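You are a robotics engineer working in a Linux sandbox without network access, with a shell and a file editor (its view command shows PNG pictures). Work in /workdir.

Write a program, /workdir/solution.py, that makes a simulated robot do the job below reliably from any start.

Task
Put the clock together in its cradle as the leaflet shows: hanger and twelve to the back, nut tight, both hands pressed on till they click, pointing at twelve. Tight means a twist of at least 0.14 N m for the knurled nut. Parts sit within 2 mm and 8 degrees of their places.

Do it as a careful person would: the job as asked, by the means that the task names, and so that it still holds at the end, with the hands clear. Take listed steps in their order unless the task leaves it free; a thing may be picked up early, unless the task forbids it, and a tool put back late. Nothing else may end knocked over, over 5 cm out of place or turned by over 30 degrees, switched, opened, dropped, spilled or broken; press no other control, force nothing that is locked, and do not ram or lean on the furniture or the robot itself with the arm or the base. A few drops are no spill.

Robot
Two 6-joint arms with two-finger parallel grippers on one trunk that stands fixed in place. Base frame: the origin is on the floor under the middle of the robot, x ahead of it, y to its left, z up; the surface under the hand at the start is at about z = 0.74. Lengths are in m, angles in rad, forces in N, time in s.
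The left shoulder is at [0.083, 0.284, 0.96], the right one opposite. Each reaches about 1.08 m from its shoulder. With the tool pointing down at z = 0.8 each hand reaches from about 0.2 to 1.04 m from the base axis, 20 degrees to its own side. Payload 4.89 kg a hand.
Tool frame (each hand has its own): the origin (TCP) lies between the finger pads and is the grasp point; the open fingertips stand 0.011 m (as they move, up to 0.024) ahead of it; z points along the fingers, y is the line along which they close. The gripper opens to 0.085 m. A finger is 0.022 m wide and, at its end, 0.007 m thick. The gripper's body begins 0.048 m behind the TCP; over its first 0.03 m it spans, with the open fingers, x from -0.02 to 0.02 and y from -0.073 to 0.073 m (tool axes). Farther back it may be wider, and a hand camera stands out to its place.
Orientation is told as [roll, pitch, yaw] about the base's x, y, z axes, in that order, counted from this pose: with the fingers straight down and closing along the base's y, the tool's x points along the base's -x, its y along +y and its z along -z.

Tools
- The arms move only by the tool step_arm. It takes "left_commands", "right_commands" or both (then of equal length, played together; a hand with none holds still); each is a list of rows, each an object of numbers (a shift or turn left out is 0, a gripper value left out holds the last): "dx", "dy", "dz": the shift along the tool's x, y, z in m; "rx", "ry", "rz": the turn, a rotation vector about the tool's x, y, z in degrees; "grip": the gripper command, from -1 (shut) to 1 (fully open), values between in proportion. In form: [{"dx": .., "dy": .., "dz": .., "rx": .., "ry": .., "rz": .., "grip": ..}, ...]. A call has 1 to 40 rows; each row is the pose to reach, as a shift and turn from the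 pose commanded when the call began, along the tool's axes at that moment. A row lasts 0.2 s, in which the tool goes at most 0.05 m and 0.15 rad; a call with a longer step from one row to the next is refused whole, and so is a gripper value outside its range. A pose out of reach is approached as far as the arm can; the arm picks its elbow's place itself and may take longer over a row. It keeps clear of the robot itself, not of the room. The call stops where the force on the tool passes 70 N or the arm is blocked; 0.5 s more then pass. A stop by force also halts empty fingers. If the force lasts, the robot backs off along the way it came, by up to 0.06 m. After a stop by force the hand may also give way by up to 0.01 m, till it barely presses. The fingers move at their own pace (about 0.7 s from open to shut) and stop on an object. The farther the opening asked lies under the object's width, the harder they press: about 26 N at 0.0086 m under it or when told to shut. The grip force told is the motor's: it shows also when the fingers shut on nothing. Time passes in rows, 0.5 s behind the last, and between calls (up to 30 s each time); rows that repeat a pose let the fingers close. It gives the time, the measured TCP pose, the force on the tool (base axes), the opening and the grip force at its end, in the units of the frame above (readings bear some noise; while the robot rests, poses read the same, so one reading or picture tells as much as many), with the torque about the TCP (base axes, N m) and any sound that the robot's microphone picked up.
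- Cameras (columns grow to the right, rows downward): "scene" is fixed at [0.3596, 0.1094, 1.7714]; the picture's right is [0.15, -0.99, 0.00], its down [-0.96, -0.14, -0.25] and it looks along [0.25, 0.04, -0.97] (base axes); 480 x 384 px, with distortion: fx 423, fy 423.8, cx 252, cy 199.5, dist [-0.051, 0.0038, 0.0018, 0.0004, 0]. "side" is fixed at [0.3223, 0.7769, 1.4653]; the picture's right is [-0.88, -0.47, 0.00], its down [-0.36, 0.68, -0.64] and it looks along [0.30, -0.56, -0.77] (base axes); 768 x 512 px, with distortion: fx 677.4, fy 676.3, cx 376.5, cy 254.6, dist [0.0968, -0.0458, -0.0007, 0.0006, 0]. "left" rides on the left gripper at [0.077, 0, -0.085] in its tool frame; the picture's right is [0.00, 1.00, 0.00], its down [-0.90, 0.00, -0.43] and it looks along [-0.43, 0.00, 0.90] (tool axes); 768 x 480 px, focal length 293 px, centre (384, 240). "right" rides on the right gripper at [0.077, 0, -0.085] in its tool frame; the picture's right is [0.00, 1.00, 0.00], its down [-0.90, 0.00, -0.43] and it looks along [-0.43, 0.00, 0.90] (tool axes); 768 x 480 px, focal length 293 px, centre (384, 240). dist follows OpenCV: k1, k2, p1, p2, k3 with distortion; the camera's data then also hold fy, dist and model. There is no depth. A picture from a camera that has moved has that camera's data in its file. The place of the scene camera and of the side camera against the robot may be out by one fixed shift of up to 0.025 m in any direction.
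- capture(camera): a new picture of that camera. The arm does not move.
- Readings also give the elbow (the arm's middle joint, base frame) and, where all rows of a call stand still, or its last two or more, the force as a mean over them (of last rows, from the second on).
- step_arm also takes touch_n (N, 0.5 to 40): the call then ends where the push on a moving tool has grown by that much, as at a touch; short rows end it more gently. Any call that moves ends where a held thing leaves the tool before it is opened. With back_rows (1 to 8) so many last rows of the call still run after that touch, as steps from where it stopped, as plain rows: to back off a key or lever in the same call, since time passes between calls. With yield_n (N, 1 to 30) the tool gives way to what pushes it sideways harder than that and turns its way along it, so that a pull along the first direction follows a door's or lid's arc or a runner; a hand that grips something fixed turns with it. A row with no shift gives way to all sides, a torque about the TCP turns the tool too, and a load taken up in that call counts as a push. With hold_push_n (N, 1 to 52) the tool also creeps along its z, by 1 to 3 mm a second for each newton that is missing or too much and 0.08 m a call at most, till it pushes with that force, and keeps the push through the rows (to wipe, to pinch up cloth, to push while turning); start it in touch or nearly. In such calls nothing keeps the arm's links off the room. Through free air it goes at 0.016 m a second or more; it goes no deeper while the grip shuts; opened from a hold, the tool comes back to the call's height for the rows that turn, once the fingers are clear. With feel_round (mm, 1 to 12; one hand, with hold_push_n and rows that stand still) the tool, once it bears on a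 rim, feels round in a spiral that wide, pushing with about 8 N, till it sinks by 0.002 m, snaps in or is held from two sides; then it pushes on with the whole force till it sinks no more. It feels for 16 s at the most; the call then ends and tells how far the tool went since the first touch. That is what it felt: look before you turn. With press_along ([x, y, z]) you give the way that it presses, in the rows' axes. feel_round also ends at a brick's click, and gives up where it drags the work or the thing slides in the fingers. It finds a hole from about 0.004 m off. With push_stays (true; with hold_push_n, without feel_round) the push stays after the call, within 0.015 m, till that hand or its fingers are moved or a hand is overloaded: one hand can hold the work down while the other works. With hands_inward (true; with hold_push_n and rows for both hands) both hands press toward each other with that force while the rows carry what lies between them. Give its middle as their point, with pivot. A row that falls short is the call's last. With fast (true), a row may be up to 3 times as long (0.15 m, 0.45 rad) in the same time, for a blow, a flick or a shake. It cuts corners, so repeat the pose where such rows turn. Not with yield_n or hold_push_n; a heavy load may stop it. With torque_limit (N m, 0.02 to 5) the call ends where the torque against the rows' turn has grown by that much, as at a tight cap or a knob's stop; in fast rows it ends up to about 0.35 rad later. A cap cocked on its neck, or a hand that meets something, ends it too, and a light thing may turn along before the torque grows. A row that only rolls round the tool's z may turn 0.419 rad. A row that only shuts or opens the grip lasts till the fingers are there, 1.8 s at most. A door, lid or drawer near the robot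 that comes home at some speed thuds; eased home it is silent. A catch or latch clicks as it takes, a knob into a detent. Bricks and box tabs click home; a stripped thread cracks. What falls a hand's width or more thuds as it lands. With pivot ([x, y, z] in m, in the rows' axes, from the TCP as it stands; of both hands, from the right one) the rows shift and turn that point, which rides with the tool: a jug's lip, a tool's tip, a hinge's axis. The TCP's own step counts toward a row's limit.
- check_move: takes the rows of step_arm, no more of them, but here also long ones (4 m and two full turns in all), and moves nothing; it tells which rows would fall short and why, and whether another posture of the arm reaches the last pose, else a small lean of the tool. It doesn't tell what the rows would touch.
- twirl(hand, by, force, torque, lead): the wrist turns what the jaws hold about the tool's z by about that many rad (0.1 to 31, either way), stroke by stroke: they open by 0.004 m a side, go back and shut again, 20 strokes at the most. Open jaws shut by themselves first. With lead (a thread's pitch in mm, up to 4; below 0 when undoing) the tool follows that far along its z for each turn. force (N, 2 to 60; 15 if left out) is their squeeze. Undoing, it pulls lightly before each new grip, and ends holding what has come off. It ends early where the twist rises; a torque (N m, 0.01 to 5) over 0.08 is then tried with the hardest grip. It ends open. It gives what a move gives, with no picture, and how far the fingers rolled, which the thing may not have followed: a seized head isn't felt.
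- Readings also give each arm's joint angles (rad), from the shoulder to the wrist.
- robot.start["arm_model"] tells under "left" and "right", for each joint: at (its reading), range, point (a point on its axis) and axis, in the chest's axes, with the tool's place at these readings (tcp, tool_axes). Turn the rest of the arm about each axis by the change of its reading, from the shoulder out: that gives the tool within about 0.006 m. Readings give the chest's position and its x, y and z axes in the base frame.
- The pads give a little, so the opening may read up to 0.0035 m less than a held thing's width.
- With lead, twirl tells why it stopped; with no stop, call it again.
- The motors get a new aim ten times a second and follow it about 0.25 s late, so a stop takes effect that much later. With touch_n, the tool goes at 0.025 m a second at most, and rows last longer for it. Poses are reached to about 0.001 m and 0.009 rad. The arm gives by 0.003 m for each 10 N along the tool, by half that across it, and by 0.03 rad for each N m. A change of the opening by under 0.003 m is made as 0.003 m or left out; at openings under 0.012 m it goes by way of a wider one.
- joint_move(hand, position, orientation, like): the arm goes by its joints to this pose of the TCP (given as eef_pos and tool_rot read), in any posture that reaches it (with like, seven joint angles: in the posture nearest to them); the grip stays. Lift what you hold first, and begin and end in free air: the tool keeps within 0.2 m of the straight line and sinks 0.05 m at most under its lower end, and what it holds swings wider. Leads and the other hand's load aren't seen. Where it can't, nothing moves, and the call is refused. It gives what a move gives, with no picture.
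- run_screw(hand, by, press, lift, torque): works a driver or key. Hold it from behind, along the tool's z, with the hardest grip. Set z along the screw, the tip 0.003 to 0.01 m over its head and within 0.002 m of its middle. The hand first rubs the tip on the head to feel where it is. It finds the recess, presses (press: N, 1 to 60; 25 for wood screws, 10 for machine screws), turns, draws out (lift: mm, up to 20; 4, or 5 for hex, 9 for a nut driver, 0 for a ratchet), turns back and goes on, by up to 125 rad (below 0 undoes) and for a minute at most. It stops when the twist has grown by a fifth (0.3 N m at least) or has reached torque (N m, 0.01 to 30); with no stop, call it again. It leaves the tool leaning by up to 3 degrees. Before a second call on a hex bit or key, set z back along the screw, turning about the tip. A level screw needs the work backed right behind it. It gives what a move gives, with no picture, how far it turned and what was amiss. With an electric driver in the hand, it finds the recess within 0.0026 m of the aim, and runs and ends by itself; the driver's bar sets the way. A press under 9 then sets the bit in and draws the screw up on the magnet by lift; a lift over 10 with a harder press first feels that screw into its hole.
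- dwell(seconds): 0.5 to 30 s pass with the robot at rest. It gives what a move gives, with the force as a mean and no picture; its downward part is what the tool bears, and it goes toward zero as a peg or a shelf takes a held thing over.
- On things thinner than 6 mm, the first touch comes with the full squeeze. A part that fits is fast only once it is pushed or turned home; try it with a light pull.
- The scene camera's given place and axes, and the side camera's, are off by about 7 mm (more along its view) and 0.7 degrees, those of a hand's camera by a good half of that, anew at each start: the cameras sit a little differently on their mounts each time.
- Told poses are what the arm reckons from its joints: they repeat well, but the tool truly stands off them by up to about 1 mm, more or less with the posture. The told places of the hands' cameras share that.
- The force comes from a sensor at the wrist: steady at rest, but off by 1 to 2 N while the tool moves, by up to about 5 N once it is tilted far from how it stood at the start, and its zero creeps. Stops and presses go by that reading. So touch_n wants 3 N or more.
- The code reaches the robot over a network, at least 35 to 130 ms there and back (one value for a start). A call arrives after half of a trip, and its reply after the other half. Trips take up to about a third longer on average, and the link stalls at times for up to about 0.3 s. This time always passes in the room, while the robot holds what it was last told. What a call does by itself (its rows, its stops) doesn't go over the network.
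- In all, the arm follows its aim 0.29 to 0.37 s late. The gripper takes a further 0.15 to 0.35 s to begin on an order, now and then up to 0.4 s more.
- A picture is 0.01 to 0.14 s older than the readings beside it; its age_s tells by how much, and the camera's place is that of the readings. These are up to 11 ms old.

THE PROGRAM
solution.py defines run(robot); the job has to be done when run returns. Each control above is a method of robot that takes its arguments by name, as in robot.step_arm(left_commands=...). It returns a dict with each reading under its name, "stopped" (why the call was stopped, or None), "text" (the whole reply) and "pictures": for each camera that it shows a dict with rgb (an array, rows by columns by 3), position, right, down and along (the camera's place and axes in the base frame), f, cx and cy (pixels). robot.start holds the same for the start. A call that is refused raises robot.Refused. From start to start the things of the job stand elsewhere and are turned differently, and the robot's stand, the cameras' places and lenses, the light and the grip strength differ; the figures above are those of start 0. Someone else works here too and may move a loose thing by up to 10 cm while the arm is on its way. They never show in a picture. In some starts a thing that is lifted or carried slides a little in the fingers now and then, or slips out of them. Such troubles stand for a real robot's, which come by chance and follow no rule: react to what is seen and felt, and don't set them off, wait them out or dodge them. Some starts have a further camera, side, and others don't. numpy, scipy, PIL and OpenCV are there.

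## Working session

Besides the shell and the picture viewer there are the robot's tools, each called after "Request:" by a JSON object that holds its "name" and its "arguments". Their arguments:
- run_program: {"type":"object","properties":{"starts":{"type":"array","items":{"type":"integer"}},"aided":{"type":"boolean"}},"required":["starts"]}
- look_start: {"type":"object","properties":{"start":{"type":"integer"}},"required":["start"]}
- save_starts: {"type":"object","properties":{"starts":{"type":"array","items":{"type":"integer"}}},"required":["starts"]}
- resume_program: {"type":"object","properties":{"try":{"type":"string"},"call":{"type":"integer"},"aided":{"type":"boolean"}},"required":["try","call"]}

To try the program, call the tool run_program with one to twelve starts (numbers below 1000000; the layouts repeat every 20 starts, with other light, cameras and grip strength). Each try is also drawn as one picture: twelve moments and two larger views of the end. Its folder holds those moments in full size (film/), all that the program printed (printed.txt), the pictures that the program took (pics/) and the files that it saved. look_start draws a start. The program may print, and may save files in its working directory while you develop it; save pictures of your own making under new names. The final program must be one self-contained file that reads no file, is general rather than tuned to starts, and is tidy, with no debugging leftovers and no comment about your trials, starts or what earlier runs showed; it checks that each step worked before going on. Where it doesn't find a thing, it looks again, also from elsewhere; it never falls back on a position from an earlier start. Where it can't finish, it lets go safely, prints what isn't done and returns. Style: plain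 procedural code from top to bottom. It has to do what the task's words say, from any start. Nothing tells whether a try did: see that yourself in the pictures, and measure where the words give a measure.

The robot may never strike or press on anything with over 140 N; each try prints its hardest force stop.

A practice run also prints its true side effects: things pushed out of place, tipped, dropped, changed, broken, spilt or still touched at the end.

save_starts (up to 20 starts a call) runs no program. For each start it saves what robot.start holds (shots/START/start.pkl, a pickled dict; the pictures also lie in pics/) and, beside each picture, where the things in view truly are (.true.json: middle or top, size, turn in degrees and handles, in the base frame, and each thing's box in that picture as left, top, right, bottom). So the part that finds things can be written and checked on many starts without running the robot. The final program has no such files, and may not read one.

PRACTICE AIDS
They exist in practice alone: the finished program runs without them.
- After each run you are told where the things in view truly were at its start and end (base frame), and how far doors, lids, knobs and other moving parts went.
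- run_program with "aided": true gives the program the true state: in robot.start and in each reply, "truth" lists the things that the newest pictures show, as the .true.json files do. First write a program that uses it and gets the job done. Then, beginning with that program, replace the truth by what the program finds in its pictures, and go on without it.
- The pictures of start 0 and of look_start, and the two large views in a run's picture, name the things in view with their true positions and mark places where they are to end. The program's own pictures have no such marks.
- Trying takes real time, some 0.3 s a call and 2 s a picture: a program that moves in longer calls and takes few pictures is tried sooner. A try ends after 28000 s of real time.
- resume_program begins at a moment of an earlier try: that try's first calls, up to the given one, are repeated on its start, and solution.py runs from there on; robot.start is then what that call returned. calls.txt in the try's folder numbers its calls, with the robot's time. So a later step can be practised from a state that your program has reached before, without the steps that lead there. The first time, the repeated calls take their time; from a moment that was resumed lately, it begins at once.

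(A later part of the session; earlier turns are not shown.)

```bash
cd /workdir; cat src/60_handle.py src/70_dial.py
```

```text
BUSH_TOP, PIN_TOP = 0.017, 0.030                # above the movement's top face, like the seats
SEATS = {'rubber washer': 0.002, 'dial': 0.008, 'brass washer': 0.0096, 'nut': 0.0166,
         'hour hand': 0.0237, 'minute hand': 0.0305}
STAND_OFF = {'nut': 0.0055, 'hour hand': 0.0013, 'minute hand': 0.0013}     # above the seat, till fastened
GRIPS = {'movement': (0.008, -0.003), 'rubber washer': (0.026, 0.007), 'brass washer': (0.021, 0.0065),
         'nut': (0.021, 0.006), 'hour hand': (0.0144, 0.006), 'minute hand': (0.0144, 0.0056),
         'dial': (0.006, 0.0)}                  # width, and depth of the fingertips under the top face
HUB_FLATS = 0.25                # the hands' hubs have facets: square to the blade, the fingers would meet two corners
LEAN = 1.05                     # of the tool over a washer that lies flat: only the fingers' corners hold it
CORNER = np.array([-0.0115, 0.0, TIP - 0.0009])
TALL = {'cradle': 0.05, 'rest': 0.05, 'dial': 0.09}     # radii; a brush against the dial's rim tips the clock
GRIPPER = np.array([(x, y * span, z) for z, span in ((0.02, 0.03), (-0.005, 0.055), (-0.03, 0.068), (-0.06, 0.075))
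                    for x in (-0.02, 0.02) for y in np.linspace(-1, 1, 7)]
                   + [(x, y, -0.065) for x in (0.06, 0.1) for y in (-0.025, 0.025)])
HANDS = ('hour hand', 'minute hand')
WASHERS = ('rubber washer', 'brass washer')


def seat_of(kind):
    if kind == 'movement':
        return world['cradle'] @ frame(0.0145 * UP)
    yaw = yaw_of(world['movement'])
    if kind in HANDS:
        yaw += wrap(yaw_of(world['dial']) - yaw) / 2
    return frame(world['movement'][:3, 3] + SEATS[kind] * UP, turn([0, 0, yaw]))


def tool_frame(hand):
    return frame(np.array(now[hand + '_eef_pos']), tool_axes(read_pose(hand)))


def pose_of(tool, near_yaw):
    roll, pitch, yaw = Rotation.from_matrix(tool[:3, :3] @ TOOL_DOWN).as_euler('xyz')
    return tool_pose(tool[:3, 3], near_yaw + wrap(yaw - near_yaw), pitch, roll)


def lean_of(axis):
    """The shortest turn that takes the upright to this axis."""
    return Rotation.align_vectors([axis], [UP])[0].as_matrix()


def loaded(hand):
    """Whether the fingers press on something."""
    return now[hand + '_width'] > 0.0008 and now[hand + '_grip_force'] > 0.5


def holding(hand, kind):
    width = GRIPS[kind][0]
    return loaded(hand) and 0.7 * width < now[hand + '_width'] < width + 0.0025


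def leaning(hand):
    return aim[hand][4] > 0.8


def shut_on(robot, hand, kind):
    """Grip a part. A hard squeeze would shoot rubber, or what the fingers' corners hold, out of them."""
    set_jaws(robot, hand, GRIPS[kind][0] - 0.0018 if kind == 'rubber washer' or leaning(hand) else 0.0)
    return holding(hand, kind)


def grip_pose(kind, yaw, lean, gap):
    """The tool's pose with the fingers' lowest point this far above the part's top face."""
    axis = world[kind][:3, 2]
    axes = lean_of(axis) @ turn([0, lean, yaw]) @ TOOL_DOWN
    return pose_of(frame(world[kind][:3, 3] + gap * axis - axes @ (CORNER if lean else TIP * UP), axes), yaw)


def clearance(pose):
    """The least gap between the gripper, come straight down to this pose, and the tall things on the table."""
    points = pose[:3] + GRIPPER @ tool_axes(pose).T
    gaps = [np.linalg.norm(points[points[:, 2] < world[name][2, 3] + 0.015, :2] - world[name][:2, 3], axis=1) - radius
            for name, radius in TALL.items() if name in world]
    return np.concatenate(gaps).min(initial=0.02)


def grip_choices(hand, kind):
    """The tool's yaws for taking a part, its lean, and how deep the fingers go under the top face."""
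    part, height = world[kind], SHAPES[kind]['height']
    depth = min(GRIPS[kind][1], height - 0.002) if part[2, 3] > 0.79 else GRIPS[kind][1]
    if kind in HANDS:
        return yaw_of(part) + np.array([0, 0, np.pi, np.pi]) + HUB_FLATS * np.array([1, -1, 1, -1]), 0.0, depth
    if tilt_of(part) > 0.15:
        return np.arctan2(part[1, 2], part[0, 2]) + np.array([0, np.pi]), 0.0, depth
    if kind in WASHERS and abs(part[2, 3] - ON_POSTS) > 0.004:
        return bearing(hand, part[:3, 3])[0] + np.linspace(-2.2, -0.4, 10), LEAN, height + 0.0015
    return np.radians(np.arange(0, 360, 5)), 0.0, depth


def plan_grip(hand, kind, tried):
    """The grip with the most room and the least strain on the wrist, or None if the gripper does not fit in."""
    part = world[kind]
    yaws, lean, depth = grip_choices(hand, kind)
    ahead, onward = (bearing(hand, pose[:3, 3])[0] for pose in (part, world['cradle']))
    spin = 0.0 if SHAPES[kind].get('round') else yaw_of(world['cradle']) - yaw_of(part)
    others = [pose[:2, 3] for name, pose in world.items() if name not in (kind, 'board', *TALL)]
    plans = []
    for yaw in ahead + wrap(yaws - ahead):
        gap = clearance(grip_pose(kind, yaw, lean, -depth)) if part[2, 3] < 0.79 else 0.02
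        spots = [part[:3, 3] + side * 0.022 * heading(yaw + np.pi / 2) for side in (-1, 1)]
        spots += [part[:3, 3] + back * heading(yaw) for back in (0.04, 0.07) if lean]
        room = min([np.linalg.norm(spot[:2] - other) - 0.025 for spot in spots for other in others] + [0.01])
        strain = abs(yaw - ahead + 1.75) if lean else max(abs(yaw - ahead), abs(wrap(yaw + spin - onward)))
        stale = sum(np.cos(yaw - bad) ** 4 for bad in tried)
        if gap > 0.003 and strain < 2.9:
            plans.append((gap + room - 0.002 * strain - 0.05 * max(0.0, strain - 2.1) - 0.03 * stale, yaw))
    return (max(plans)[1], lean, depth) if plans else None


def room_at(hand, kind, place):
    """How far a place on the table is from all that could be in the gripper's way, and from the arm's limits."""
    berths = {'board': 0.15, **{name: radius + 0.08 for name, radius in TALL.items()}}
    gaps = [np.linalg.norm(place[:2] - pose[:2, 3]) - berths.get(name, 0.05)
            for name, pose in world.items() if name != kind]
    leaflet = np.linalg.norm(place[:2] - world['cradle'][:2, 3] - [0.24, 0.0]) - 0.25
    return min(*gaps, leaflet, place[0] - 0.36, place[1] + 0.56, 0.86 - bearing(hand, place)[1])


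def drag_clear(robot, hand, kind):
    """Draw a part toward open table with the fingertips, reaching in at a slant."""
    place = world[kind][:3, 3]
    way = max(map(heading, np.arange(16) * np.pi / 8), key=lambda out: room_at(hand, kind, place + 0.04 * out))
    ahead = bearing(hand, place)[0]
    overs = [grip_pose(kind, ahead + swing, LEAN, 0.01) for swing in np.linspace(-2.6, 2.6, 27)]
    over = max(overs, key=lambda pose: clearance(pose) - 0.003 * abs(pose[5] - ahead + 1.75))
    log('drag', way, np.degrees(over[5]), clearance(over))
    if place[2] > 0.79 or clearance(over) < -0.035:
        raise Trouble(f'the {kind} lies where the fingers cannot get at it')
    back = np.r_[0.06 * heading(over[5]), 0.0, 0.0, 0.0]
    set_jaws(robot, hand, 0.011 if kind == 'movement' else 0.0)
    travel(robot, hand, over + back)
    go(robot, hand, over, step=0.01)
    approach(robot, hand, raised(over, -0.014))
    pressed = raised(aim[hand], -0.003)
    play(robot, hand, [pressed] + path(pressed, pressed + np.r_[0.05 * way, 0.0, 0.0, 0.0], 0.005))
    move(robot, hand, raised(aim[hand], 0.015), raised(aim[hand], 0.015) + back)
    world[kind] = frame(place + 0.04 * way)


def support_of(view, kind, pose):
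    """The share of a part's edges that a view shows at this pose."""
    shape = SHAPES[kind]
    return fit([view], shape['edges'], shape.get('posts', []), pose, [0.0005] * 3 + [0.005] * 3, reaches=(2, 1.5))[1]


def take(robot, hand, kind, views, plan, margin=0.013):
    """Bring the open fingers down round a part that these views show, and lift it. Gives whether that worked."""
    yaw, lean, depth = plan
    set_jaws(robot, hand, GRIPS[kind][0] + margin)
    travel(robot, hand, grip_pose(kind, yaw, lean, 0.11))
    if approach(robot, hand, grip_pose(kind, yaw, lean, 0.04 if kind == 'movement' else 0.015), step=0.01):
        return False
    views.append(look(robot, hand))
    pose = refine(views, kind, world[kind])[0]
    log('low look', pose, support_of(views[-1], kind, pose), 'yaw', np.degrees(yaw), 'lean', lean)
    keep(kind, views[-1], pose)
    if support_of(views[-1], kind, pose) < 0.35:
        return False
    world[kind] = pose
    goal = grip_pose(kind, yaw, lean, -depth)
    approach(robot, hand, goal)
    view = look(robot, hand)
    log('at depth', (read_pose(hand) - goal) * 1000, support_of(view, kind, pose))
    keep(kind, view, pose)
    short = (read_pose(hand) - goal)[:3] @ pose[:3, 2]
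    if short > max(0.0025, depth - SHAPES[kind]['height'] + 0.001) or support_of(view, kind, pose) < 0.25:
        return False
    if not shut_on(robot, hand, kind):
        set_jaws(robot, hand, GRIPS[kind][0] + margin)
        return False
    carried[hand] = kind, np.linalg.inv(tool_frame(hand)) @ pose
    go(robot, hand, raised(aim[hand], 0.025), step=0.01)
    return True


def release(robot, hand):
    kind, _ = carried.pop(hand)
    set_jaws(robot, hand, GRIPS[kind][0] + 0.013)
    move(robot, hand, backed(aim[hand], 0.045), step=0.015)


def put_down(robot, hand):
    """Lay the held part at the pose that is noted for it."""
    kind, held = carried[hand]
    near_yaw = aim[hand][5] if kind == 'dial' else bearing(hand, world[kind][:3, 3])[0]
    goal = pose_of(world[kind] @ np.linalg.inv(held), near_yaw)
    travel(robot, hand, raised(goal, 0.045), 0.88)
    approach(robot, hand, raised(goal, -0.002))
    release(robot, hand)


def turn_over(robot, hand, kind):
    """Lay a clock hand on open table, stand it on its tip to just past the upright, and let it lie down."""
    spots = [np.array([x, y, 0.746]) for x in np.arange(0.42, 0.75, 0.03) for y in np.arange(-0.5, 0.2, 0.03)]
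    spot = max(spots, key=lambda place: room_at(hand, kind, place))
    yaw = bearing(hand, spot)[0] - np.pi / 2
    world[kind] = frame(spot, turn([0, 0, yaw + np.pi]))
    put_down(robot, hand)
    views = locate(robot, kind)
    yaw += wrap(yaw_of(world[kind]) + np.pi - yaw)
    if take(robot, hand, kind, views, (yaw, LEAN, 0.006)):
        swing = [(LEAN, 0.1), (-0.8, 0.1), (-0.8, SHAPES[kind]['length'] - 0.003)]
        go(robot, hand, *(grip_pose(kind, yaw, lean, gap) for lean, gap in swing), step=0.02)
        release(robot, hand)
        world[kind] = frame(spot - 0.07 * heading(yaw))


def pick(robot, kind):
    """Take a part from above, if need be after dragging it clear or turning it over. Gives the hand that holds it."""
    tried = []
    for _ in range(7):
        views = locate(robot, kind)
        hand = views[0]['hand']
        if kind == 'movement':
            locate(robot, 'cradle', hand)
        plan = plan_grip(hand, kind, tried)
        if plan is None or len(tried) == 2:
            drag_clear(robot, hand, kind)
            tried.clear()
        elif not take(robot, hand, kind, views, plan, 0.006 if tried else 0.013):
            tried.append(plan[0])
            move(robot, hand, backed(aim[hand], 0.06))
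        elif upside_down(views, kind, world[kind]):
            turn_over(robot, hand, kind)
        else:
            return hand
    raise Trouble(f'the {kind} could not be gripped')


def seen_in_hand(view, kind, start, across, along):
    """Fit a held part to the view, searching so far across the fingers and along them."""
    shape = SHAPES[kind]
    edges, posts = shape['edges'] + shape.get('hanger', []), shape.get('posts', [])
    tilts = [0.05, 0.05, 1e-5] if kind in WASHERS else [0.01, 0.03, 1e-5 if kind == 'nut' else 0.1]
    pose = snap([view], edges, posts, start, across, along, across / 8)
    return fit([view], edges, posts, pose, [0.002, 0.001, 0.004 if along else 0.0003] + tilts, view['axes'])


def check_grip(robot, hand):
    """Look how the held part sits in the fingers. One that has slid has to be put down and taken anew."""
    kind, held = carried[hand]
    if not holding(hand, kind):
        raise Trouble(f'the {kind} has slipped out')
    view = look(robot, hand)
    tool = frame(view['place'], view['axes'])
    expected = tool @ held
    starts = [expected @ frame(np.zeros(3), spin) for spin in leanings(range(-30, 31, 5) if kind in HANDS else [0])]
    near = max((seen_in_hand(view, kind, start, 0.003, 0.0) for start in starts),
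               key=lambda found: found[1] * len(drawn_edges(view, SHAPES[kind]['edges'], [], found[0])[0]))
    far = seen_in_hand(view, kind, near[0], 0.008, 0.01)
    pose, support = max(near, far, key=lambda found: found[1])
    slide = np.linalg.norm(np.cross(pose[:3, 3] - expected[:3, 3], unit(expected[:3, 3] - camera(view)[0])))
    log('in hand', kind, (np.linalg.inv(tool) @ near[0])[:3, 3] * 1000, 'was', held[:3, 3] * 1000, near[0], 'support', near[1], far[1], 'slide', slide * 1000)
    keep(kind + ' in hand', view, near[0])
    if support < 0.4:
        raise Trouble(f'the {kind} is not seen in the fingers')
    carried[hand] = kind, np.linalg.inv(tool) @ (pose if slide > 0.0018 else near[0])
    if slide > 0.0018:
        raise Trouble(f'the {kind} has slid in the fingers')


def pose_to_seat(hand):
    """The tool's pose that puts the held part on its seat. A slight tilt in the fingers is taken for none."""
    kind, held = carried[hand]
    seat = seat_of(kind) @ frame(np.zeros(3), turn([0, 0, -1.9 if leaning(hand) else 0.0]))
    axes = TOOL_DOWN @ held[:3, :3]
    lean = lean_of(axes[:, 2])
    spin = np.eye(3) if SHAPES[kind].get('round') else lean.T @ axes
    axes = TOOL_DOWN @ (lean if axes[2, 2] < np.cos(0.07) else np.eye(3)) @ spin
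    return pose_of(seat @ np.linalg.inv(frame(held[:3, 3], axes)), bearing(hand, seat[:3, 3])[0])


def bring_near(robot, hand):
    """Carry a part from the right toward the cradle low over the table, keeping in front of the leaflet."""
    x, y = world['cradle'][:2, 3] - [0.02, 0.19]
    if aim[hand][1] < y:
        height = max(aim[hand][2], 0.8)
        travel(robot, hand, np.r_[min(x, aim[hand][0]), y, height, aim[hand][3:]], height)


def set_down(robot, hand, kind):
    """Lower the held part into the cradle or down the shaft: a washer to the bush, others till they need fastening."""
    height = SHAPES[kind]['height']
    hover = 0.03 if kind == 'movement' else PIN_TOP - SEATS[kind] + height + 0.012
    stop = BUSH_TOP - SEATS[kind] + height + 0.001 if kind in WASHERS else STAND_OFF.get(kind, 0.0)
    slack = 0.0026 if SHAPES[kind].get('round') else 0.0015
    for _ in range(3):
        check_grip(robot, hand)
        bring_near(robot, hand)
        over = raised(pose_to_seat(hand), hover)
        travel(robot, hand, over, over[2])
        check_grip(robot, hand)
        seated = pose_to_seat(hand)
        go(robot, hand, raised(seated, hover - 0.007), step=0.01)
        approach(robot, hand, raised(seated, stop - (0.0 if kind in WASHERS else 0.002)))
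        log('lowered', (read_pose(hand) - raised(seated, stop)) * 1000)
        for aid in ({'yield_n': 1.0}, {'feel_round': 2.5}):
            if kind not in WASHERS and holding(hand, kind) and read_pose(hand)[2] > seated[2] + stop + slack:
                push(robot, hand, 7.0, **aid)
                log('pushed', aid, (read_pose(hand) - raised(seated, stop)) * 1000)
        if holding(hand, kind) and read_pose(hand)[2] < seated[2] + stop + slack:
            return
        go(robot, hand, raised(aim[hand], seated[2] + hover - aim[hand][2]), step=0.01)
    raise Trouble(f'the {kind} does not go down to its seat')


PINCH_RADIUS = 0.08             # of the TCP from the dial's middle
DIAL_LEAD = 0.065               # tightening the nut turns the dial back by about this much
LEVEL_POSTURE = [0.5, 0.2, 0.0, 1.9, 0.53, -1.57]       # tool level, wrist above it
DOWN_POSTURE = [0.13, 0.09, 0.0, 1.71, 1.8, 1.57, 0.13]
SWAP_PLACE = [0.58, -0.1, 1.16]                         # free air in which the wrist can turn over


def level_pose(dial, way, skew, side):
    """The level tool heading this way, with the dial's rim between its fingers."""
    place = dial[:3, 3] - 0.0027 * UP - PINCH_RADIUS * heading(way - skew)
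    return tool_pose(place, way - side * np.pi / 2, 0.0, side * np.pi / 2)


def swap_pose(side):
    return tool_pose(SWAP_PLACE, 0.6 - side * np.pi / 2, 0.0, side * np.pi / 2)


def room_round(pose, obstacles):
    """The least gap between the level tool and these upright posts, each given as place and radius."""
    body = [((0, 0, -back), 0.045 if back < 0.16 else 0.06) for back in np.arange(0.06, 0.27, 0.02)]
    body.append((CAMERA_PLACE, 0.04))
    places = pose[:3] + np.array([point for point, _ in body]) @ tool_axes(pose).T
    radii = np.array([radius for _, radius in body])
    return min(np.min(np.linalg.norm(places[:, :2] - place[:2], axis=1) - radii) - radius for place, radius in obstacles)


def ease_of(pose):
    """How far the level tool is from where the right arm cramps or comes near the trunk."""
    way = tool_axes(pose)[:, 2]
    wrist = pose[:3] - 0.242 * way
    ahead, distance = bearing('right', wrist)
    bend = wrap(np.arctan2(way[1], way[0]) - ahead)
    return min(wrist[0] - 0.25, 0.86 - distance, 0.15 * (1.25 - abs(bend - 0.13)))


def plan_pinch(start, end):
    """The roomiest way to pinch the dial's rim so that it can be taken from start to end."""
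    spin = wrap(yaw_of(end) - yaw_of(start))
    cradle, rest = (end[:3, 3], 0.05), (world['rest'][:3, 3], 0.05)
    loose = [(world[kind][:3, 3], 0.0) for kind in ('brass washer', 'nut', *HANDS) if kind in world]
    plans = []
    for side in (1, -1):
        for way in np.radians(np.arange(-30, 91, 5)):
            for skew in np.radians(np.arange(-40, 41, 10)):
                take, leave = level_pose(start, way, skew, side), level_pose(end, way + spin, skew, side)
                poses = [backed(take, 0.045), *np.linspace(take, leave, 5), backed(leave, 0.045)]
                room = min(min(room_round(pose, [cradle]) for pose in poses), min(ease_of(pose) for pose in poses),
                           min(room_round(pose, [rest] + loose) for pose in poses[-2:]))
                plans.append((min(room, 0.04) + 0.1 * room - 0.015 * abs(skew) + 0.002 * side, room, take))
    _, room, take = max(plans, key=lambda plan: plan[0])
    log('plan', take[:3] * 1000, np.degrees(take[3:]), room)
    if room < -0.01 or start[2, 3] < 0.8:
        raise Trouble('there is no room to pinch the dial')
    return take


def turn_wrist(robot, goal, posture):
    """Bring the right arm into another posture. If no way is found to the goal, try one near it."""
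    for rise in (0.0, 0.03, -0.03, 0.06, -0.06):
        pose = raised(goal, rise)
        try:
            note(robot.joint_move(hand='right', position=pose[:3].tolist(), orientation=pose[3:].tolist(), like=posture))
        except robot.Refused:
            continue
        aim['right'] = pose
        aim['right'] = read_pose('right')
        return
    raise Trouble('the wrist cannot be turned over')


def watch_from(robot, place):
    """Put the left camera straight above a place, with its gripper out of the right one's way."""
    pose = tool_pose(place + 0.2 * UP, bearing('left', place)[0] + 1.5, 0.4445)
    pose[:3] -= tool_axes(pose) @ (CAMERA_PLACE + mount['left'][:3])
    travel(robot, 'left', pose)


def watch_dial(robot, expected):
    """The dial's pose as the left camera sees it."""
    view, edges = look(robot, 'left'), SHAPES['dial']['edges']
    pose, support = fit([view], edges, [], snap([view], edges, [], expected, 0.006, 0.002), [0.003] * 3 + [0.05] * 3)
    log('dial seen', pose, 'expected', expected, support)
    keep('dial', view, pose)
    if support < 0.55:
        pose = measure([view], 'dial', expected[:3, 3], 0.1)
    if pose is None:
        raise Trouble('the dial is out of sight')
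    return pose


def check_pinch(robot):
    """Note how the dial sits in the right hand. Gives its pose."""
    if not holding('right', 'dial'):
        raise Trouble('the dial has slipped out')
    dial = watch_dial(robot, tool_frame('right') @ carried['right'][1])
    carried['right'] = 'dial', np.linalg.inv(tool_frame('right')) @ dial
    return dial


def pinch_dial(robot, end):
    """Take the dial by its rim with the right tool level."""
    locate(robot, 'dial')
    dial = world['dial']
    world.setdefault('rest', dial)
    take = plan_pinch(dial, end)
    side = np.sign(take[3])
    watch_from(robot, dial[:3, 3])
    go(robot, 'right', tool_pose(SWAP_PLACE))
    turn_wrist(robot, swap_pose(side), LEVEL_POSTURE + [-side * 1.57])
    set_jaws(robot, 'right', 0.024)
    go(robot, 'right', raised(backed(take, 0.045), 0.17), raised(backed(take, 0.045), 0.06))
    for goal in (backed(take, 0.045), take):
        if np.linalg.norm(watch_dial(robot, dial)[:2, 3] - dial[:2, 3]) > 0.004:
            raise Trouble('the dial has been moved')
        if approach(robot, 'right', goal, touch=5.0, step=0.005):
            raise Trouble('something is in the way of the dial\'s rim')
    if not shut_on(robot, 'right', 'dial'):
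        raise Trouble('the dial could not be gripped')
    carried['right'] = 'dial', np.linalg.inv(tool_frame('right')) @ dial
    world['dial'] = check_pinch(robot)


def carry_dial(robot):
    """The right hand takes the dial to the shaft, guided by the left camera."""
    place = world['movement'][:3, 3]
    views = views_from_above(robot, 'left', place)
    watch_from(robot, seat_of('dial')[:3, 3])
    shaft, support = refine(views + [look(robot, 'left')], 'movement', world['movement'])
    log('left movement', shaft, support)
    if support < 0.35:
        raise Trouble('the left camera does not find the shaft')
    end = frame(shaft[:3, 3] + SEATS['dial'] * UP, turn([0, 0, yaw_of(shaft) + DIAL_LEAD]))
    pinch_dial(robot, end)
    watch_from(robot, end[:3, 3])
    go(robot, 'right', raised(aim['right'], 0.045), step=0.01)
    for _ in range(3):
        for gap in (0.042, 0.034, 0.034, 0.018, 0.018, -0.002):
            goal = raised(pose_of(end @ np.linalg.inv(carried['right'][1]), aim['right'][5]), gap)
            if gap > PIN_TOP:
                touched = not move(robot, 'right', goal, step=0.02)
            else:
                touched = approach(robot, 'right', goal, touch=3.5)
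            dial = check_pinch(robot)
            if touched:
                break
        if dial[2, 3] < end[2, 3] + 0.003:
            world['dial'] = seat_of('dial')
            release(robot, 'right')
            return turn_tool_down(robot)
        go(robot, 'right', raised(aim['right'], end[2, 3] + 0.042 - dial[2, 3]), step=0.01)
    raise Trouble('the dial does not go down to its seat')


def turn_tool_down(robot):
    park(robot, 'left')
    move(robot, 'right', raised(aim['right'], 0.99 - aim['right'][2]), swap_pose(np.sign(aim['right'][3])))
    turn_wrist(robot, tool_pose(SWAP_PLACE), DOWN_POSTURE)
```

```bash
cd /workdir; cat src/80_steps.py; cat dev/harness.py dev/inj2.py dev/inj.py dev/r2.py dev/e.py dev/sub.py dev/final.py
```

```text
STEPS = ('movement', 'rubber washer', 'dial', 'brass washer', 'nut', 'hour hand', 'minute hand')
TIGHTENING = 0.2                # N m


def clicked(kind):
    """Whether this hand, and any under it, have clicked on and not popped off again."""
    heard = ' '.join(sounds)
    return heard.count('snap') + heard.count('click') - heard.count('pop') > HANDS.index(kind)


def carry(robot, kind):
    """Take a part from wherever it lies to the cradle, and leave it there."""
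    if kind == 'dial':
        return carry_dial(robot)
    hand = pick(robot, kind)
    set_down(robot, hand, kind)
    world[kind] = seat_of(kind)
    release(robot, hand)


def over_nut(robot, rise):
    """Put the open fingers round the nut, with the tool straight."""
    pose = tool_pose(seat_of('nut')[:3, 3] + (TIP - 0.0052 + rise) * UP)
    if aim['right'][2] > pose[2] + 0.01:
        set_jaws(robot, 'right', 0.032)
        travel(robot, 'right', raised(pose, 0.03))
    go(robot, 'right', pose, step=0.01)


def twirl(robot, angle):
    note(robot.twirl(hand='right', by=angle, force=15, torque=TIGHTENING * (1 if angle > 0 else 3),
                     lead=float(np.sign(angle))))
    aim['right'] = read_pose('right')
    return str(now['stopped'] or '')


def tighten_nut(robot):
    """Run the nut down turn by turn till it resists."""
    for turns in range(12):
        over_nut(robot, 0.0 if turns else 0.002)
        stop = twirl(robot, 2 * np.pi)
        if stop:
            break
    go(robot, 'right', raised(aim['right'], 0.04), step=0.015)
    if 'torque' not in stop:
        raise Trouble('the nut does not come tight')


def tap_down(robot, kind):
    """Stroke down the bush with a fingertip on each side of it, so that no washer hangs there."""
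    seat = seat_of(kind)
    set_jaws(robot, 'right', 0.012)
    for yaw in (0.8, -0.8):
        pose = tool_pose(seat[:3, 3] + (TIP + 0.001) * UP, yaw)
        travel(robot, 'right', raised(pose, 0.035))
        touched = approach(robot, 'right', pose, touch=8.0)
        log('tap', touched, (read_pose('right') - pose) * 1000)
        go(robot, 'right', raised(pose, 0.035), step=0.015)
        if not touched:
            return


def press_hand(robot, kind):
    """Press on a hand's hub with the fingertips, one on each side of the pin, till it clicks."""
    seat = seat_of(kind)
    pose = tool_pose(seat[:3, 3] + TIP * UP, yaw_of(seat))
    set_jaws(robot, 'right', 0.008)
    travel(robot, 'right', raised(pose, 0.015))
    approach(robot, 'right', raised(pose, -0.002))
    for force in (18.0, 26.0, 34.0):
        if not clicked(kind):
            push(robot, 'right', force)
    go(robot, 'right', raised(aim['right'], 0.05), step=0.015)
    if not clicked(kind):
        raise Trouble(f'the {kind} did not click')


def askew(kind):
    """The turn that would make a seated part point to the back."""
    return wrap(yaw_of(seat_of(kind)) - yaw_of(world[kind]))


def roll_tool(robot, angle, **options):
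    goal = aim['right'] + [0, 0, 0, 0, 0, angle]
    play(robot, 'right', path(aim['right'], goal, 0.01) + [goal] * 2, **options)
    aim['right'] = read_pose('right')


def turn_hand(robot, kind):
    """Take a seated hand by its hub and turn it to twelve."""
    pose = tool_pose(world[kind][:3, 3] + (TIP - 0.005) * UP, wrap(2 * yaw_of(world[kind])) / 2 + HUB_FLATS)
    set_jaws(robot, 'right', 0.024)
    travel(robot, 'right', raised(pose, 0.02))
    if not approach(robot, 'right', pose) and shut_on(robot, 'right', kind):
        roll_tool(robot, askew(kind), torque_limit=0.15)
    set_jaws(robot, 'right', 0.024)
    go(robot, 'right', raised(aim['right'], 0.04), step=0.015)


def turn_dial(robot):
    """Turn the loose dial's twelve to the back, with a fingertip on each side of the shaft."""
    angle = askew('dial') + DIAL_LEAD
    pose = tool_pose(world['dial'][:3, 3] + TIP * UP, -angle / 2)
    set_jaws(robot, 'right', 0.044)
    travel(robot, 'right', raised(pose, 0.035))
    if approach(robot, 'right', raised(pose, -0.005)):
        roll_tool(robot, angle, hold_push_n=8.0)
    go(robot, 'right', raised(aim['right'], 0.05), step=0.015)


def on_seat(robot, kind, rise=0.0):
    """Look whether a part sits on its seat, or this far above it. If so, note how it and the shaft now lie."""
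    seat, shape = frame(rise * UP) @ seat_of(kind), SHAPES[kind]
    set_jaws(robot, 'right', 0.05)
    views = views_from_above(robot, 'right', seat[:3, 3], 0.11 if kind in ('movement', 'dial') else 0.07, (1.0, 0.0, -1.0))
    if kind == 'rubber washer':
        return rubber_shows(views, seat)
    pose, support = refine(views, kind, orient(views, kind, seat))
    colour = agreement(views, shape['cues'][:1], pose[None, :3, 3], pose[None, :3, :3])[0]
    off = pose[:3, 3] - seat[:3, 3]
    log('on seat', kind, pose, 'off', off * 1000, 'support', support, 'colour', colour)
    keep(kind, views[-1], pose)
    if min(support, colour) < 0.4 or np.linalg.norm(off[:2]) > 0.003 or abs(off[2]) > 0.0022 or tilt_of(pose) > 0.11:
        return False
    if kind == 'movement' and abs(wrap(yaw_of(pose) - yaw_of(seat))) > 0.1:
        return False
    world[kind] = pose
    if kind in ('brass washer', 'nut') and not rise:
        world['movement'][2, 3] += off[2]
    if kind in HANDS:
        world['movement'][:2, 3] = pose[:2, 3]
    else:
        posts = [(radius, max(low, SEATS.get(kind, 0.0) + rise + 0.001), high) for radius, low, high in SHAFT]
        world['movement'] = fit(views, [], posts, world['movement'], [0.001] * 2 + [1e-5] * 4)[0]
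    if kind == 'nut':
        world['dial'] = refine(views, 'dial', orient(views, 'dial', world['dial']))[0]
        log('dial', world['dial'])
    log('shaft', world['movement'])
    return True


def let_go(robot):
    """Put back whatever is held, and lift the empty fingers clear."""
    for hand in list(carried):
        kind = carried[hand][0]
        shut_on(robot, hand, kind)
        if loaded(hand):
            put_down(robot, hand)
        else:
            world[kind] = frame(np.r_[read_pose(hand)[:2], LOW])
            del carried[hand]
    if abs(aim['right'][3]) > 1:
        set_jaws(robot, 'right', 0.024)
        approach(robot, 'right', backed(aim['right'], 0.04), touch=8.0)
        turn_tool_down(robot)
    for hand in aim:
        move(robot, hand, raised(aim[hand], max(0.0, TRAVEL_HEIGHT - aim[hand][2])))


def set_straight(robot, kind):
    """Turn what points amiss. Gives whether all pointed right as it was."""
    if kind in HANDS and abs(askew(kind)) + abs(askew('dial')) / 2 > 0.1:
        turn_hand(robot, kind)
    elif kind == 'nut' and abs(askew('dial')) > 0.1:
        over_nut(robot, 0.0)
        twirl(robot, -np.pi)
        set_jaws(robot, 'right', 0.032)
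        go(robot, 'right', raised(aim['right'], 0.04), step=0.015)
        turn_dial(robot)
    elif kind == 'dial' and abs(askew('dial') + DIAL_LEAD) > 0.05:
        turn_dial(robot)
    else:
        return True
    return False


def fit_part(robot, kind):
    """Bring a part, fasten it and check it. After a mishap, begin anew from what is seen."""
    if kind not in HANDS[1:]:
        sounds.clear()
    for attempt in range(6):
        try:
            if not (attempt and any(on_seat(robot, kind, rise) for rise in {0.0, STAND_OFF.get(kind, 0.0)})):
                carry(robot, kind)
            if kind in WASHERS:
                tap_down(robot, kind)
            elif kind == 'nut':
                tighten_nut(robot)
            elif kind in HANDS and not clicked(kind):
                press_hand(robot, kind)
            if on_seat(robot, kind) and set_straight(robot, kind):
                return
            print(f'The {kind} did not sit right.')
        except (Trouble, robot.Refused) as trouble:
            print(f'With the {kind}: {trouble}.')
            let_go(robot)
    raise Trouble(f'the {kind} could not be fitted')


def run(robot):
    note(robot.start)
    for state in (aim, world, carried):
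        state.clear()
    for hand in BASES:
        aim[hand], mount[hand] = read_pose(hand), np.zeros(6)
        set_balance(hand, [look(robot, hand)])
    steps = list(STEPS)
    try:
        find_parts(robot)
        calibrate_camera(robot, 'right', 'rubber washer')
        calibrate_camera(robot, 'left', 'dial')
        while steps:
            checkpoint(steps[0])
            fit_part(robot, steps[0])
            steps.pop(0)
        print('The clock is put together.')
    except (Trouble, robot.Refused) as trouble:
        print(f'Not done: {", ".join(steps)} ({trouble}).')
    try:
        let_go(robot)
        for hand in BASES:
            park(robot, hand)
    except (Trouble, robot.Refused) as trouble:
        print(f'The arms could not be parked ({trouble}).')


# ---- development harness
import pickle, time as _time, os, builtins
np.set_printoptions(precision=1, suppress=True, linewidth=220)
KEPT = []; ROBOT = []; LOG = open('log.txt', 'w'); T0 = _time.time()
NAMES = {'clock movement': 'movement', 'poured clock face': 'dial', 'knurled nut': 'nut'}
def _fmt(a):
    if isinstance(a, np.ndarray) and a.shape == (4, 4):
        return '%s yaw %.1f tilt %.1f' % (a[:3, 3] * 1000, np.degrees(yaw_of(a)), np.degrees(tilt_of(a)))
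    if isinstance(a, (float, np.floating)): return '%.3f' % a
    return str(a)
def log(*a): builtins.print('[%d]' % Proxy.n, *map(_fmt, a), file=LOG, flush=True)
def print(*a): log('PRINT', *a); builtins.print('[%d]' % Proxy.n, *a)
def keep(name, view, pose=None):
    KEPT.append((Proxy.n, name, {k: v for k, v in view.items() if k in ('hand', 'rgb', 'f', 'centre', 'opening', 'place', 'axes', 'truth')}, pose))
    t = view.get('truth', {}).get(name.replace(' in hand', ''))
    if t and pose is not None:
        log('      truth', name, np.array(t['centre']) * 1000, 'yaw', (t['yaw'] + 270) % 360 - 180, 'tilt', t['tilt'], 'z', t['foot_top_z'])
class Proxy:
    n = 0; truth = {}
    def __init__(s, r): s.r = r; s.start = r.start; s.Refused = r.Refused; s.f = open('trace.txt', 'w')
    def __getattr__(s, name):
        def call(**k):
            try: o = getattr(s.r, name)(**k)
            except s.r.Refused as e:
                log('REFUSED', name, str(e)[:300]); raise
            Proxy.n += 1
            if name == 'capture':
                t = o.get('truth') or []
                if isinstance(t, dict): t = t.get('things', [])
                Proxy.truth = {NAMES.get(x['name'], x['name']): x for x in t}
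            if name not in ('capture', 'check_move'):
                h = k.get('hand') or ('left' if 'left_commands' in k else 'right')
                line = '%d %s %s t%.0f p%s r%s F%s w%.1f g%.0f %s' % (Proxy.n, name, h[0], o['time'], np.array(o[h + '_eef_pos']) * 1000, np.degrees(o[h + '_tool_rot']), np.array(o[h + '_wrist_force']), o[h + '_width'] * 1000, o[h + '_grip_force'], {a: b for a, b in k.items() if 'commands' not in a and a not in ('hand', 'like')} or '')
                extra = [l for l in o['text'].split('\n') if not l.startswith(('left', 'right', 'time', 'chest', 'truth')) and 'joints allow' not in l]
                s.f.write(line + ' | ' + ' '.join(extra) + '\n'); s.f.flush()
                if (o['stopped'] and 'as much as was asked' not in o['text']) or 'heard' in o['text'] or 'feel_round' in k or VERBOSE: log('   ', line, '|', ' '.join(extra)[:400])
            return o
        return call
VERBOSE = False
STATE = ('aim', 'mount', 'balance', 'world', 'now', 'carried')
def checkpoint(name, **more):
    d = {k: {a: b for a, b in globals()[k].items() if a not in ('pictures', 'truth')} for k in STATE}
    pickle.dump((Proxy.n, d, more), open('cp_%s.pkl' % name.replace(' ', '_'), 'wb')); log('==== checkpoint', name, 'robot t', now.get('time'), 'real', _time.time() - T0)
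def restore(path):
    Proxy.n, d, more = pickle.load(open(path, 'rb'))
    for k in STATE: globals()[k].update(d.get(k, {}))
    now.update(ROBOT[0].start)
    for h in aim: aim[h] = read_pose(h)
    return more
if 'main' not in globals(): main = run
def run(robot):
    ROBOT.append(robot)
    try: main(Proxy(robot))
    finally:
        log('end, real', _time.time() - T0)
        pickle.dump((KEPT, mount, balance), open('kept.pkl', 'wb'))
_look = look
def look(robot, hand):
    v = _look(robot, hand); v['truth'] = Proxy.truth; keep('view', v); return v

# dev: open the jaws at a random point of each part's first carry
DROPS = dict.fromkeys(['movement', 'rubber washer', 'brass washer', 'nut', 'hour hand', 'minute hand'])
RNG = []
_play = play
def play(robot, hand, poses, **options):
    kind = carried.get(hand, (None,))[0]
    if not RNG: RNG.append(np.random.default_rng(int(np.asarray(robot.start['pictures']['right']['rgb']).sum()) + SEED))
    if kind in DROPS and not options and len(poses) <= 20:
        if DROPS[kind] is None:
            DROPS[kind] = RNG[0].uniform(0.03, np.linalg.norm(aim[hand][:2] - world['cradle'][:2, 3]) + 0.11)
        prev = aim[hand]
        for i, p in enumerate(poses):
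            DROPS[kind] -= np.linalg.norm(p[:3] - prev[:3]); prev = p
            if DROPS[kind] < 0:
                del DROPS[kind]
                j = max(0, i - 2); part = poses[:j + 4]; rows = rows_for(hand, part)
                for r in rows[j:]: r['grip'] = 2 * (GRIPS[kind][0] + 0.012) / FULL_OPENING - 1
                note(robot.step_arm(**{hand + '_commands': rows})); aim[hand] = read_pose(hand)
                robot.dwell(seconds=2)
                look(robot, hand); t = Proxy.truth.get(kind)
                log('INJECT', kind, 'at', (aim[hand][:3] - world['cradle'][:3, 3]) * 1000, 'lies', t and (np.array(t['centre']) - world['cradle'][:3, 3]) * 1000, t and t['tilt'])
                return 'injected drop'
    return _play(robot, hand, poses, **options)
SEED = 0
def show(robot, kind, *a):
    look(robot, 'right'); t=Proxy.truth.get(kind); m=Proxy.truth.get('movement')
    builtins.print('[%d]' % Proxy.n, *a, kind, t and (t['centre'],t['yaw'],t['tilt']), 'mov', m and (m['yaw'], m['tilt']))
    return t
def drop_at(robot, kind, place, yaw=0.0, pitch=0.0, roll=0.0, rel=False):
    """dev: carry the part to a place and let it fall; then react as to a slip"""
    hand = pick(robot, kind)
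    try:
        if rel: place, yaw = aim[hand][:3] + place, aim[hand][5] + yaw
        travel(robot, hand, tool_pose(place, yaw, pitch, roll), place[2] if rel else 0.89)
        set_jaws(robot, hand, 0.04); robot.dwell(seconds=2)
        go(robot, hand, tool_pose(np.r_[place[:2], max(place[2], 0.88)]))
    except Trouble as e: builtins.print('real', e)
    show(robot, kind, 'dropped')
    let_go(robot)
def fit_show(robot, kind):
    try: fit_part(robot, kind)
    except Trouble as e: builtins.print('FAILED', e)
    show(robot, kind, 'fitted')
_restore = None
def add_board():
    world.setdefault('board', frame(np.mean([world[k][:3, 3] for k in HANDS], 0) - 0.03 * world['hour hand'][:3, 0]))
def main(robot):
    restore('/workdir/runs/042_start35/cp_movement.pkl'); Proxy.n = 92
    look(robot, 'right'); c = np.array(Proxy.truth['movement']['centre'])
    for off in ([0, 0, 0], [0.03, 0.05, 0]):
        views_from_above(robot, 'right', np.r_[c[:2], 0.766] + off)
    survey(robot, 0.05)
from sub import *
cut('48_measure.py',"""            pose = frame(places[scores.argmax()], pose[:3, :3])
            if kind""","            worth =","""            if kind == 'fallen movement':
                pose, support = fit_fallen(views, pose[:3, 3])
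            else:
                pose = frame(places[scores.argmax()], pose[:3, :3])
                pose, support = refine(views, kind, orient(views, kind, pose) if kind == 'dial' else pose)
""")
sub('48_measure.py',"frame(middle + 0.008 * axes[:, 2], axes), 0.0061, 0.0061, 0.0015)","frame(middle + 0.008 * axes[:, 2], axes), 0.0081, 0.0081, 0.0016)")
def sub(p,a,b):
    p='/workdir/src/'+p; s=open(p).read(); assert a in s,(p,a); open(p,'w').write(s.replace(a,b,1))
def cut(p,a,b,new):
    """replace from a up to (not including) b"""
    p='/workdir/src/'+p; s=open(p).read(); i=s.index(a); j=s.index(b,i+1) if b else len(s); open(p,'w').write(s[:i]+new+s[j:])
import glob,re,ast
s=open('/workdir/src/00_head.txt').read()+''.join(open(f).read() for f in sorted(glob.glob('/workdir/src/[1-8]*.py')))
s=''.join(l for l in s.splitlines(True) if not re.match(r'\s*(log|keep|checkpoint)\(',l))
ast.parse(s); open('/workdir/solution.py','w').write(s)
print('final', len(s.splitlines()),'lines; long:',[(i+1,len(l)) for i,l in enumerate(s.splitlines()) if len(l)>120])
# unused locals / names
t=ast.parse(s); loads={n.id for n in ast.walk(t) if isinstance(n,ast.Name) and isinstance(n.ctx,ast.Load)}
for n in t.body:
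    if isinstance(n,ast.FunctionDef):
        if n.name not in loads and n.name!='run': print('unused def',n.name)
        L={m.id for m in ast.walk(n) if isinstance(m,ast.Name) and isinstance(m.ctx,ast.Load)}
        S={m.id for m in ast.walk(n) if isinstance(m,ast.Name) and isinstance(m.ctx,ast.Store)}|{a.arg for a in n.args.args}
        if S-L-{'_'}: print('unused in',n.name,S-L-{'_'})
    if isinstance(n,ast.Assign):
        for m in ast.walk(n):
            if isinstance(m,ast.Name) and isinstance(m.ctx,ast.Store) and m.id.isupper() and m.id not in loads: print('unused const',m.id)
```

```bash
cd /workdir; ls runs | tail -22 | tr '\n' ' '; echo; for s in 35 45 49 52; do echo == $s; grep -nE "w2[3-4]\.[0-9] " runs/042_start$s/trace.txt | head -3 | cut -c1-130; done; echo; sed -n '72,84p' runs/042_start35/trace.txt | cut -c1-140; sed -n '46,56p' runs/042_start35/trace.txt | cut -c1-140; grep -h "low look" runs/042_start35/log.txt
```

```text
042_start45 042_start49 042_start50 042_start51 042_start52 042_start54 043_start100 043_start103 044_start61 044_start62 044_start63 044_start64 044_start65 044_start66 045_start35 046_start35 047_start35 048_start35 049_start35 050_start35 051_start35 052_start35 
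== 35
62:109 step_arm r t181 p[557.5 -86.7 773.1] r[-0.1  0.  35. ] F[-0.1  0.6  0.4] w24.8 g1  | 
63:110 step_arm r t183 p[557.2 -87.  798.7] r[-0.1  0.1 35. ] F[-0.4 -0.1 -0.2] w24.8 g1  | 
64:112 step_arm r t185 p[557.3 -69.7 799.8] r[-0.1  0.  35. ] F[-0.2 -0.1  0.1] w24.8 g1  | 
== 45
61:108 step_arm r t175 p[ 736.1 -242.2  774. ] r[ 0.1 -0.2 20. ] F[ 0.4 -0.1  0.7] w24.9 g2  | 
62:109 step_arm r t176 p[ 736.2 -242.2  799.1] r[ 0.1 -0.2 20. ] F[ 0.  -0.3 -0.2] w24.9 g1  | 
63:111 step_arm r t178 p[ 714.7 -220.3  800.2] r[ 0.1 -0.2 20. ] F[ 0.1 -0.4  0. ] w24.9 g1  | 
== 49
62:109 step_arm r t194 p[ 516.4 -368.1  774. ] r[-0.1  0.1 35.1] F[ 0.4  0.  -0.4] w24.9 g2  | 
63:110 step_arm r t196 p[ 516.5 -368.2  799. ] r[-0.1  0.1 35. ] F[ 0.4 -0.5 -0.3] w24.9 g2  | 
64:112 step_arm r t199 p[ 516.1 -219.8  800. ] r[-0.1  0.1 35.1] F[ 0.3 -0.3 -0.2] w24.9 g1  | 
== 52
94:151 step_arm r t262 p[ 580.1  -99.6 1160. ] r[ 89.9   0.  -55.7] F[4.9 2.7 0.7] w24.4 g0  | 
95:152 step_arm r t266 p[502.2 270.9 877.9] r[ 90.1   0.  -54.9] F[5.  2.9 0.7] w24.4 g0  | 
96:154 step_arm r t270 p[501.4 272.2 818.3] r[ 90.1   0.  -54.9] F[5.4 2.4 0.9] w24.4 g0 {'touch_n': 5.0} | 

121 step_arm r t202 p[684.8 119.9 845.1] r[-0.1 -0.2 45.8] F[-0.5  0.5  0.3] w11.9 g0 {'touch_n': 8.0} | 
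122 step_arm r t203 p[684.7 120.1 879.7] r[-0.1 -0.2 45.8] F[-0.5  0.4 -0.9] w11.9 g0  | 
123 step_arm r t205 p[684.7 120.1 879.7] r[-0.1 -0.2 45.8] F[-0.2  0.2 -0.9] w50.0 g0  | 
124 step_arm r t206 p[684.9 120.  889.7] r[-0.1  0.  57.3] F[0.  0.1 0. ] w50.0 g0  | 
126 step_arm r t209 p[685.  119.9 889.6] r[-0.2  0.   0.3] F[ 0.1  0.5 -0.2] w50.0 g0  | 
128 step_arm r t212 p[684.9 119.9 889.6] r[ -0.3   0.  -57.1] F[-0.2  0.2  0.1] w50.0 g0  | 
130 step_arm r t217 p[ 441.4 -491.2 1050.2] r[ 0.4 -0.1 -8.7] F[0.  0.4 0. ] w50.0 g0  | 
131 step_arm r t219 p[ 399.1 -599.6 1059.1] r[0.  0.1 0. ] F[-0.1  0.6 -0.1] w50.0 g0  | 
132 step_arm l t223 p[684.4 119.3 928.4] r[  0.2   0.1 -57.2] F[-0.8  0.6  0.5] w85.1 g0  | 
134 step_arm l t228 p[684.7 119.7 928.1] r[-0.1  0.  57.1] F[-0.2  0.1  1.1] w85.1 g0  | 
136 step_arm l t230 p[696.7 151.2 914.5] r[-0.2 25.4 60.4] F[ 0.  -0.6  1.1] w85.1 g0  | 
138 step_arm l t233 p[606.3 316.  928.1] r[-0.1 -0.1 57.1] F[-0.3 -0.6  1.3] w85.1 g0  | 
140 step_arm l t237 p[605.6 316.4 928.3] r[ -0.3  -0.1 -57.4] F[0.  0.  0.5] w85.1 g0  | 
84 step_arm r t143 p[732.3  30.5 807.4] r[-0.3  0.2 94.9] F[-0.3 -0.3 -1.3] w7.7 g30  | 
86 step_arm r t145 p[684.8 119.5 876.5] r[ -0.2   0.1 100.2] F[ 0.  -0.6 -0.7] w7.7 g30  | 
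88 step_arm r t147 p[684.9 119.4 869. ] r[ -0.2   0.1 100.7] F[-0.3  0.3 -0.4] w7.7 g30  | 
89 step_arm r t149 p[685.4 119.4 845. ] r[ -0.2   0.1 100.7] F[-0.7  0.1  2.6] w7.7 g30 {'touch_n': 4.0} | 
90 step_arm r t151 p[685.5 119.4 844.2] r[  0.2  -0.3 100.7] F[-0.1  0.3 -0.3] w21.3 g0  | 
91 step_arm r t152 p[685.4 119.4 888.6] r[  0.2  -0.3 100.7] F[-0.2  0.4 -0.3] w21.3 g0  | 
92 step_arm r t154 p[685.4 119.4 888.6] r[  0.2  -0.3 100.7] F[-0.2  0.3 -0.2] w50.4 g0  | 
93 step_arm r t156 p[684.8 120.1 928.8] r[ 0.1 -0.1 57. ] F[-0.4  0.  -0.6] w50.4 g0  | 
95 step_arm r t159 p[684.9 120.1 928.8] r[ 0.1 -0.1 -0.1] F[-0.2  0.  -0.2] w50.4 g0  | 
97 step_arm r t162 p[684.9 119.9 928.6] r[  0.   -0.1 -57.3] F[-0.4  0.4 -0.2] w50.4 g0  | 
99 step_arm r t165 p[554.9 -84.7 885.7] r[  0.1  -0.1 -57.2] F[-0.2 -0.1  0. ] w50.4 g0  | 
[80] low look [731.9  31.1 755.9] yaw -5.5 tilt 0.0 0.733 yaw 95.000 lean 0.000
[106] low look [557.6 -87.2 756.5] yaw -4.1 tilt 0.0 0.937 yaw 35.000 lean 0.000
[189] low look [ 546.9 -141.2  756.8] yaw -0.0 tilt 0.0 0.896 yaw 35.000 lean 0.000
[220] low look [ 622.  -354.8  747.1] yaw -0.0 tilt 0.0 0.712 yaw 25.000 lean 0.000
[264] low look [ 640.7 -129.1  761.3] yaw -11.0 tilt 0.0 0.717 yaw 3.228 lean 0.000
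[296] low look [ 629.1 -188.   761.6] yaw -11.1 tilt 0.0 0.776 yaw 3.198 lean 0.000
```

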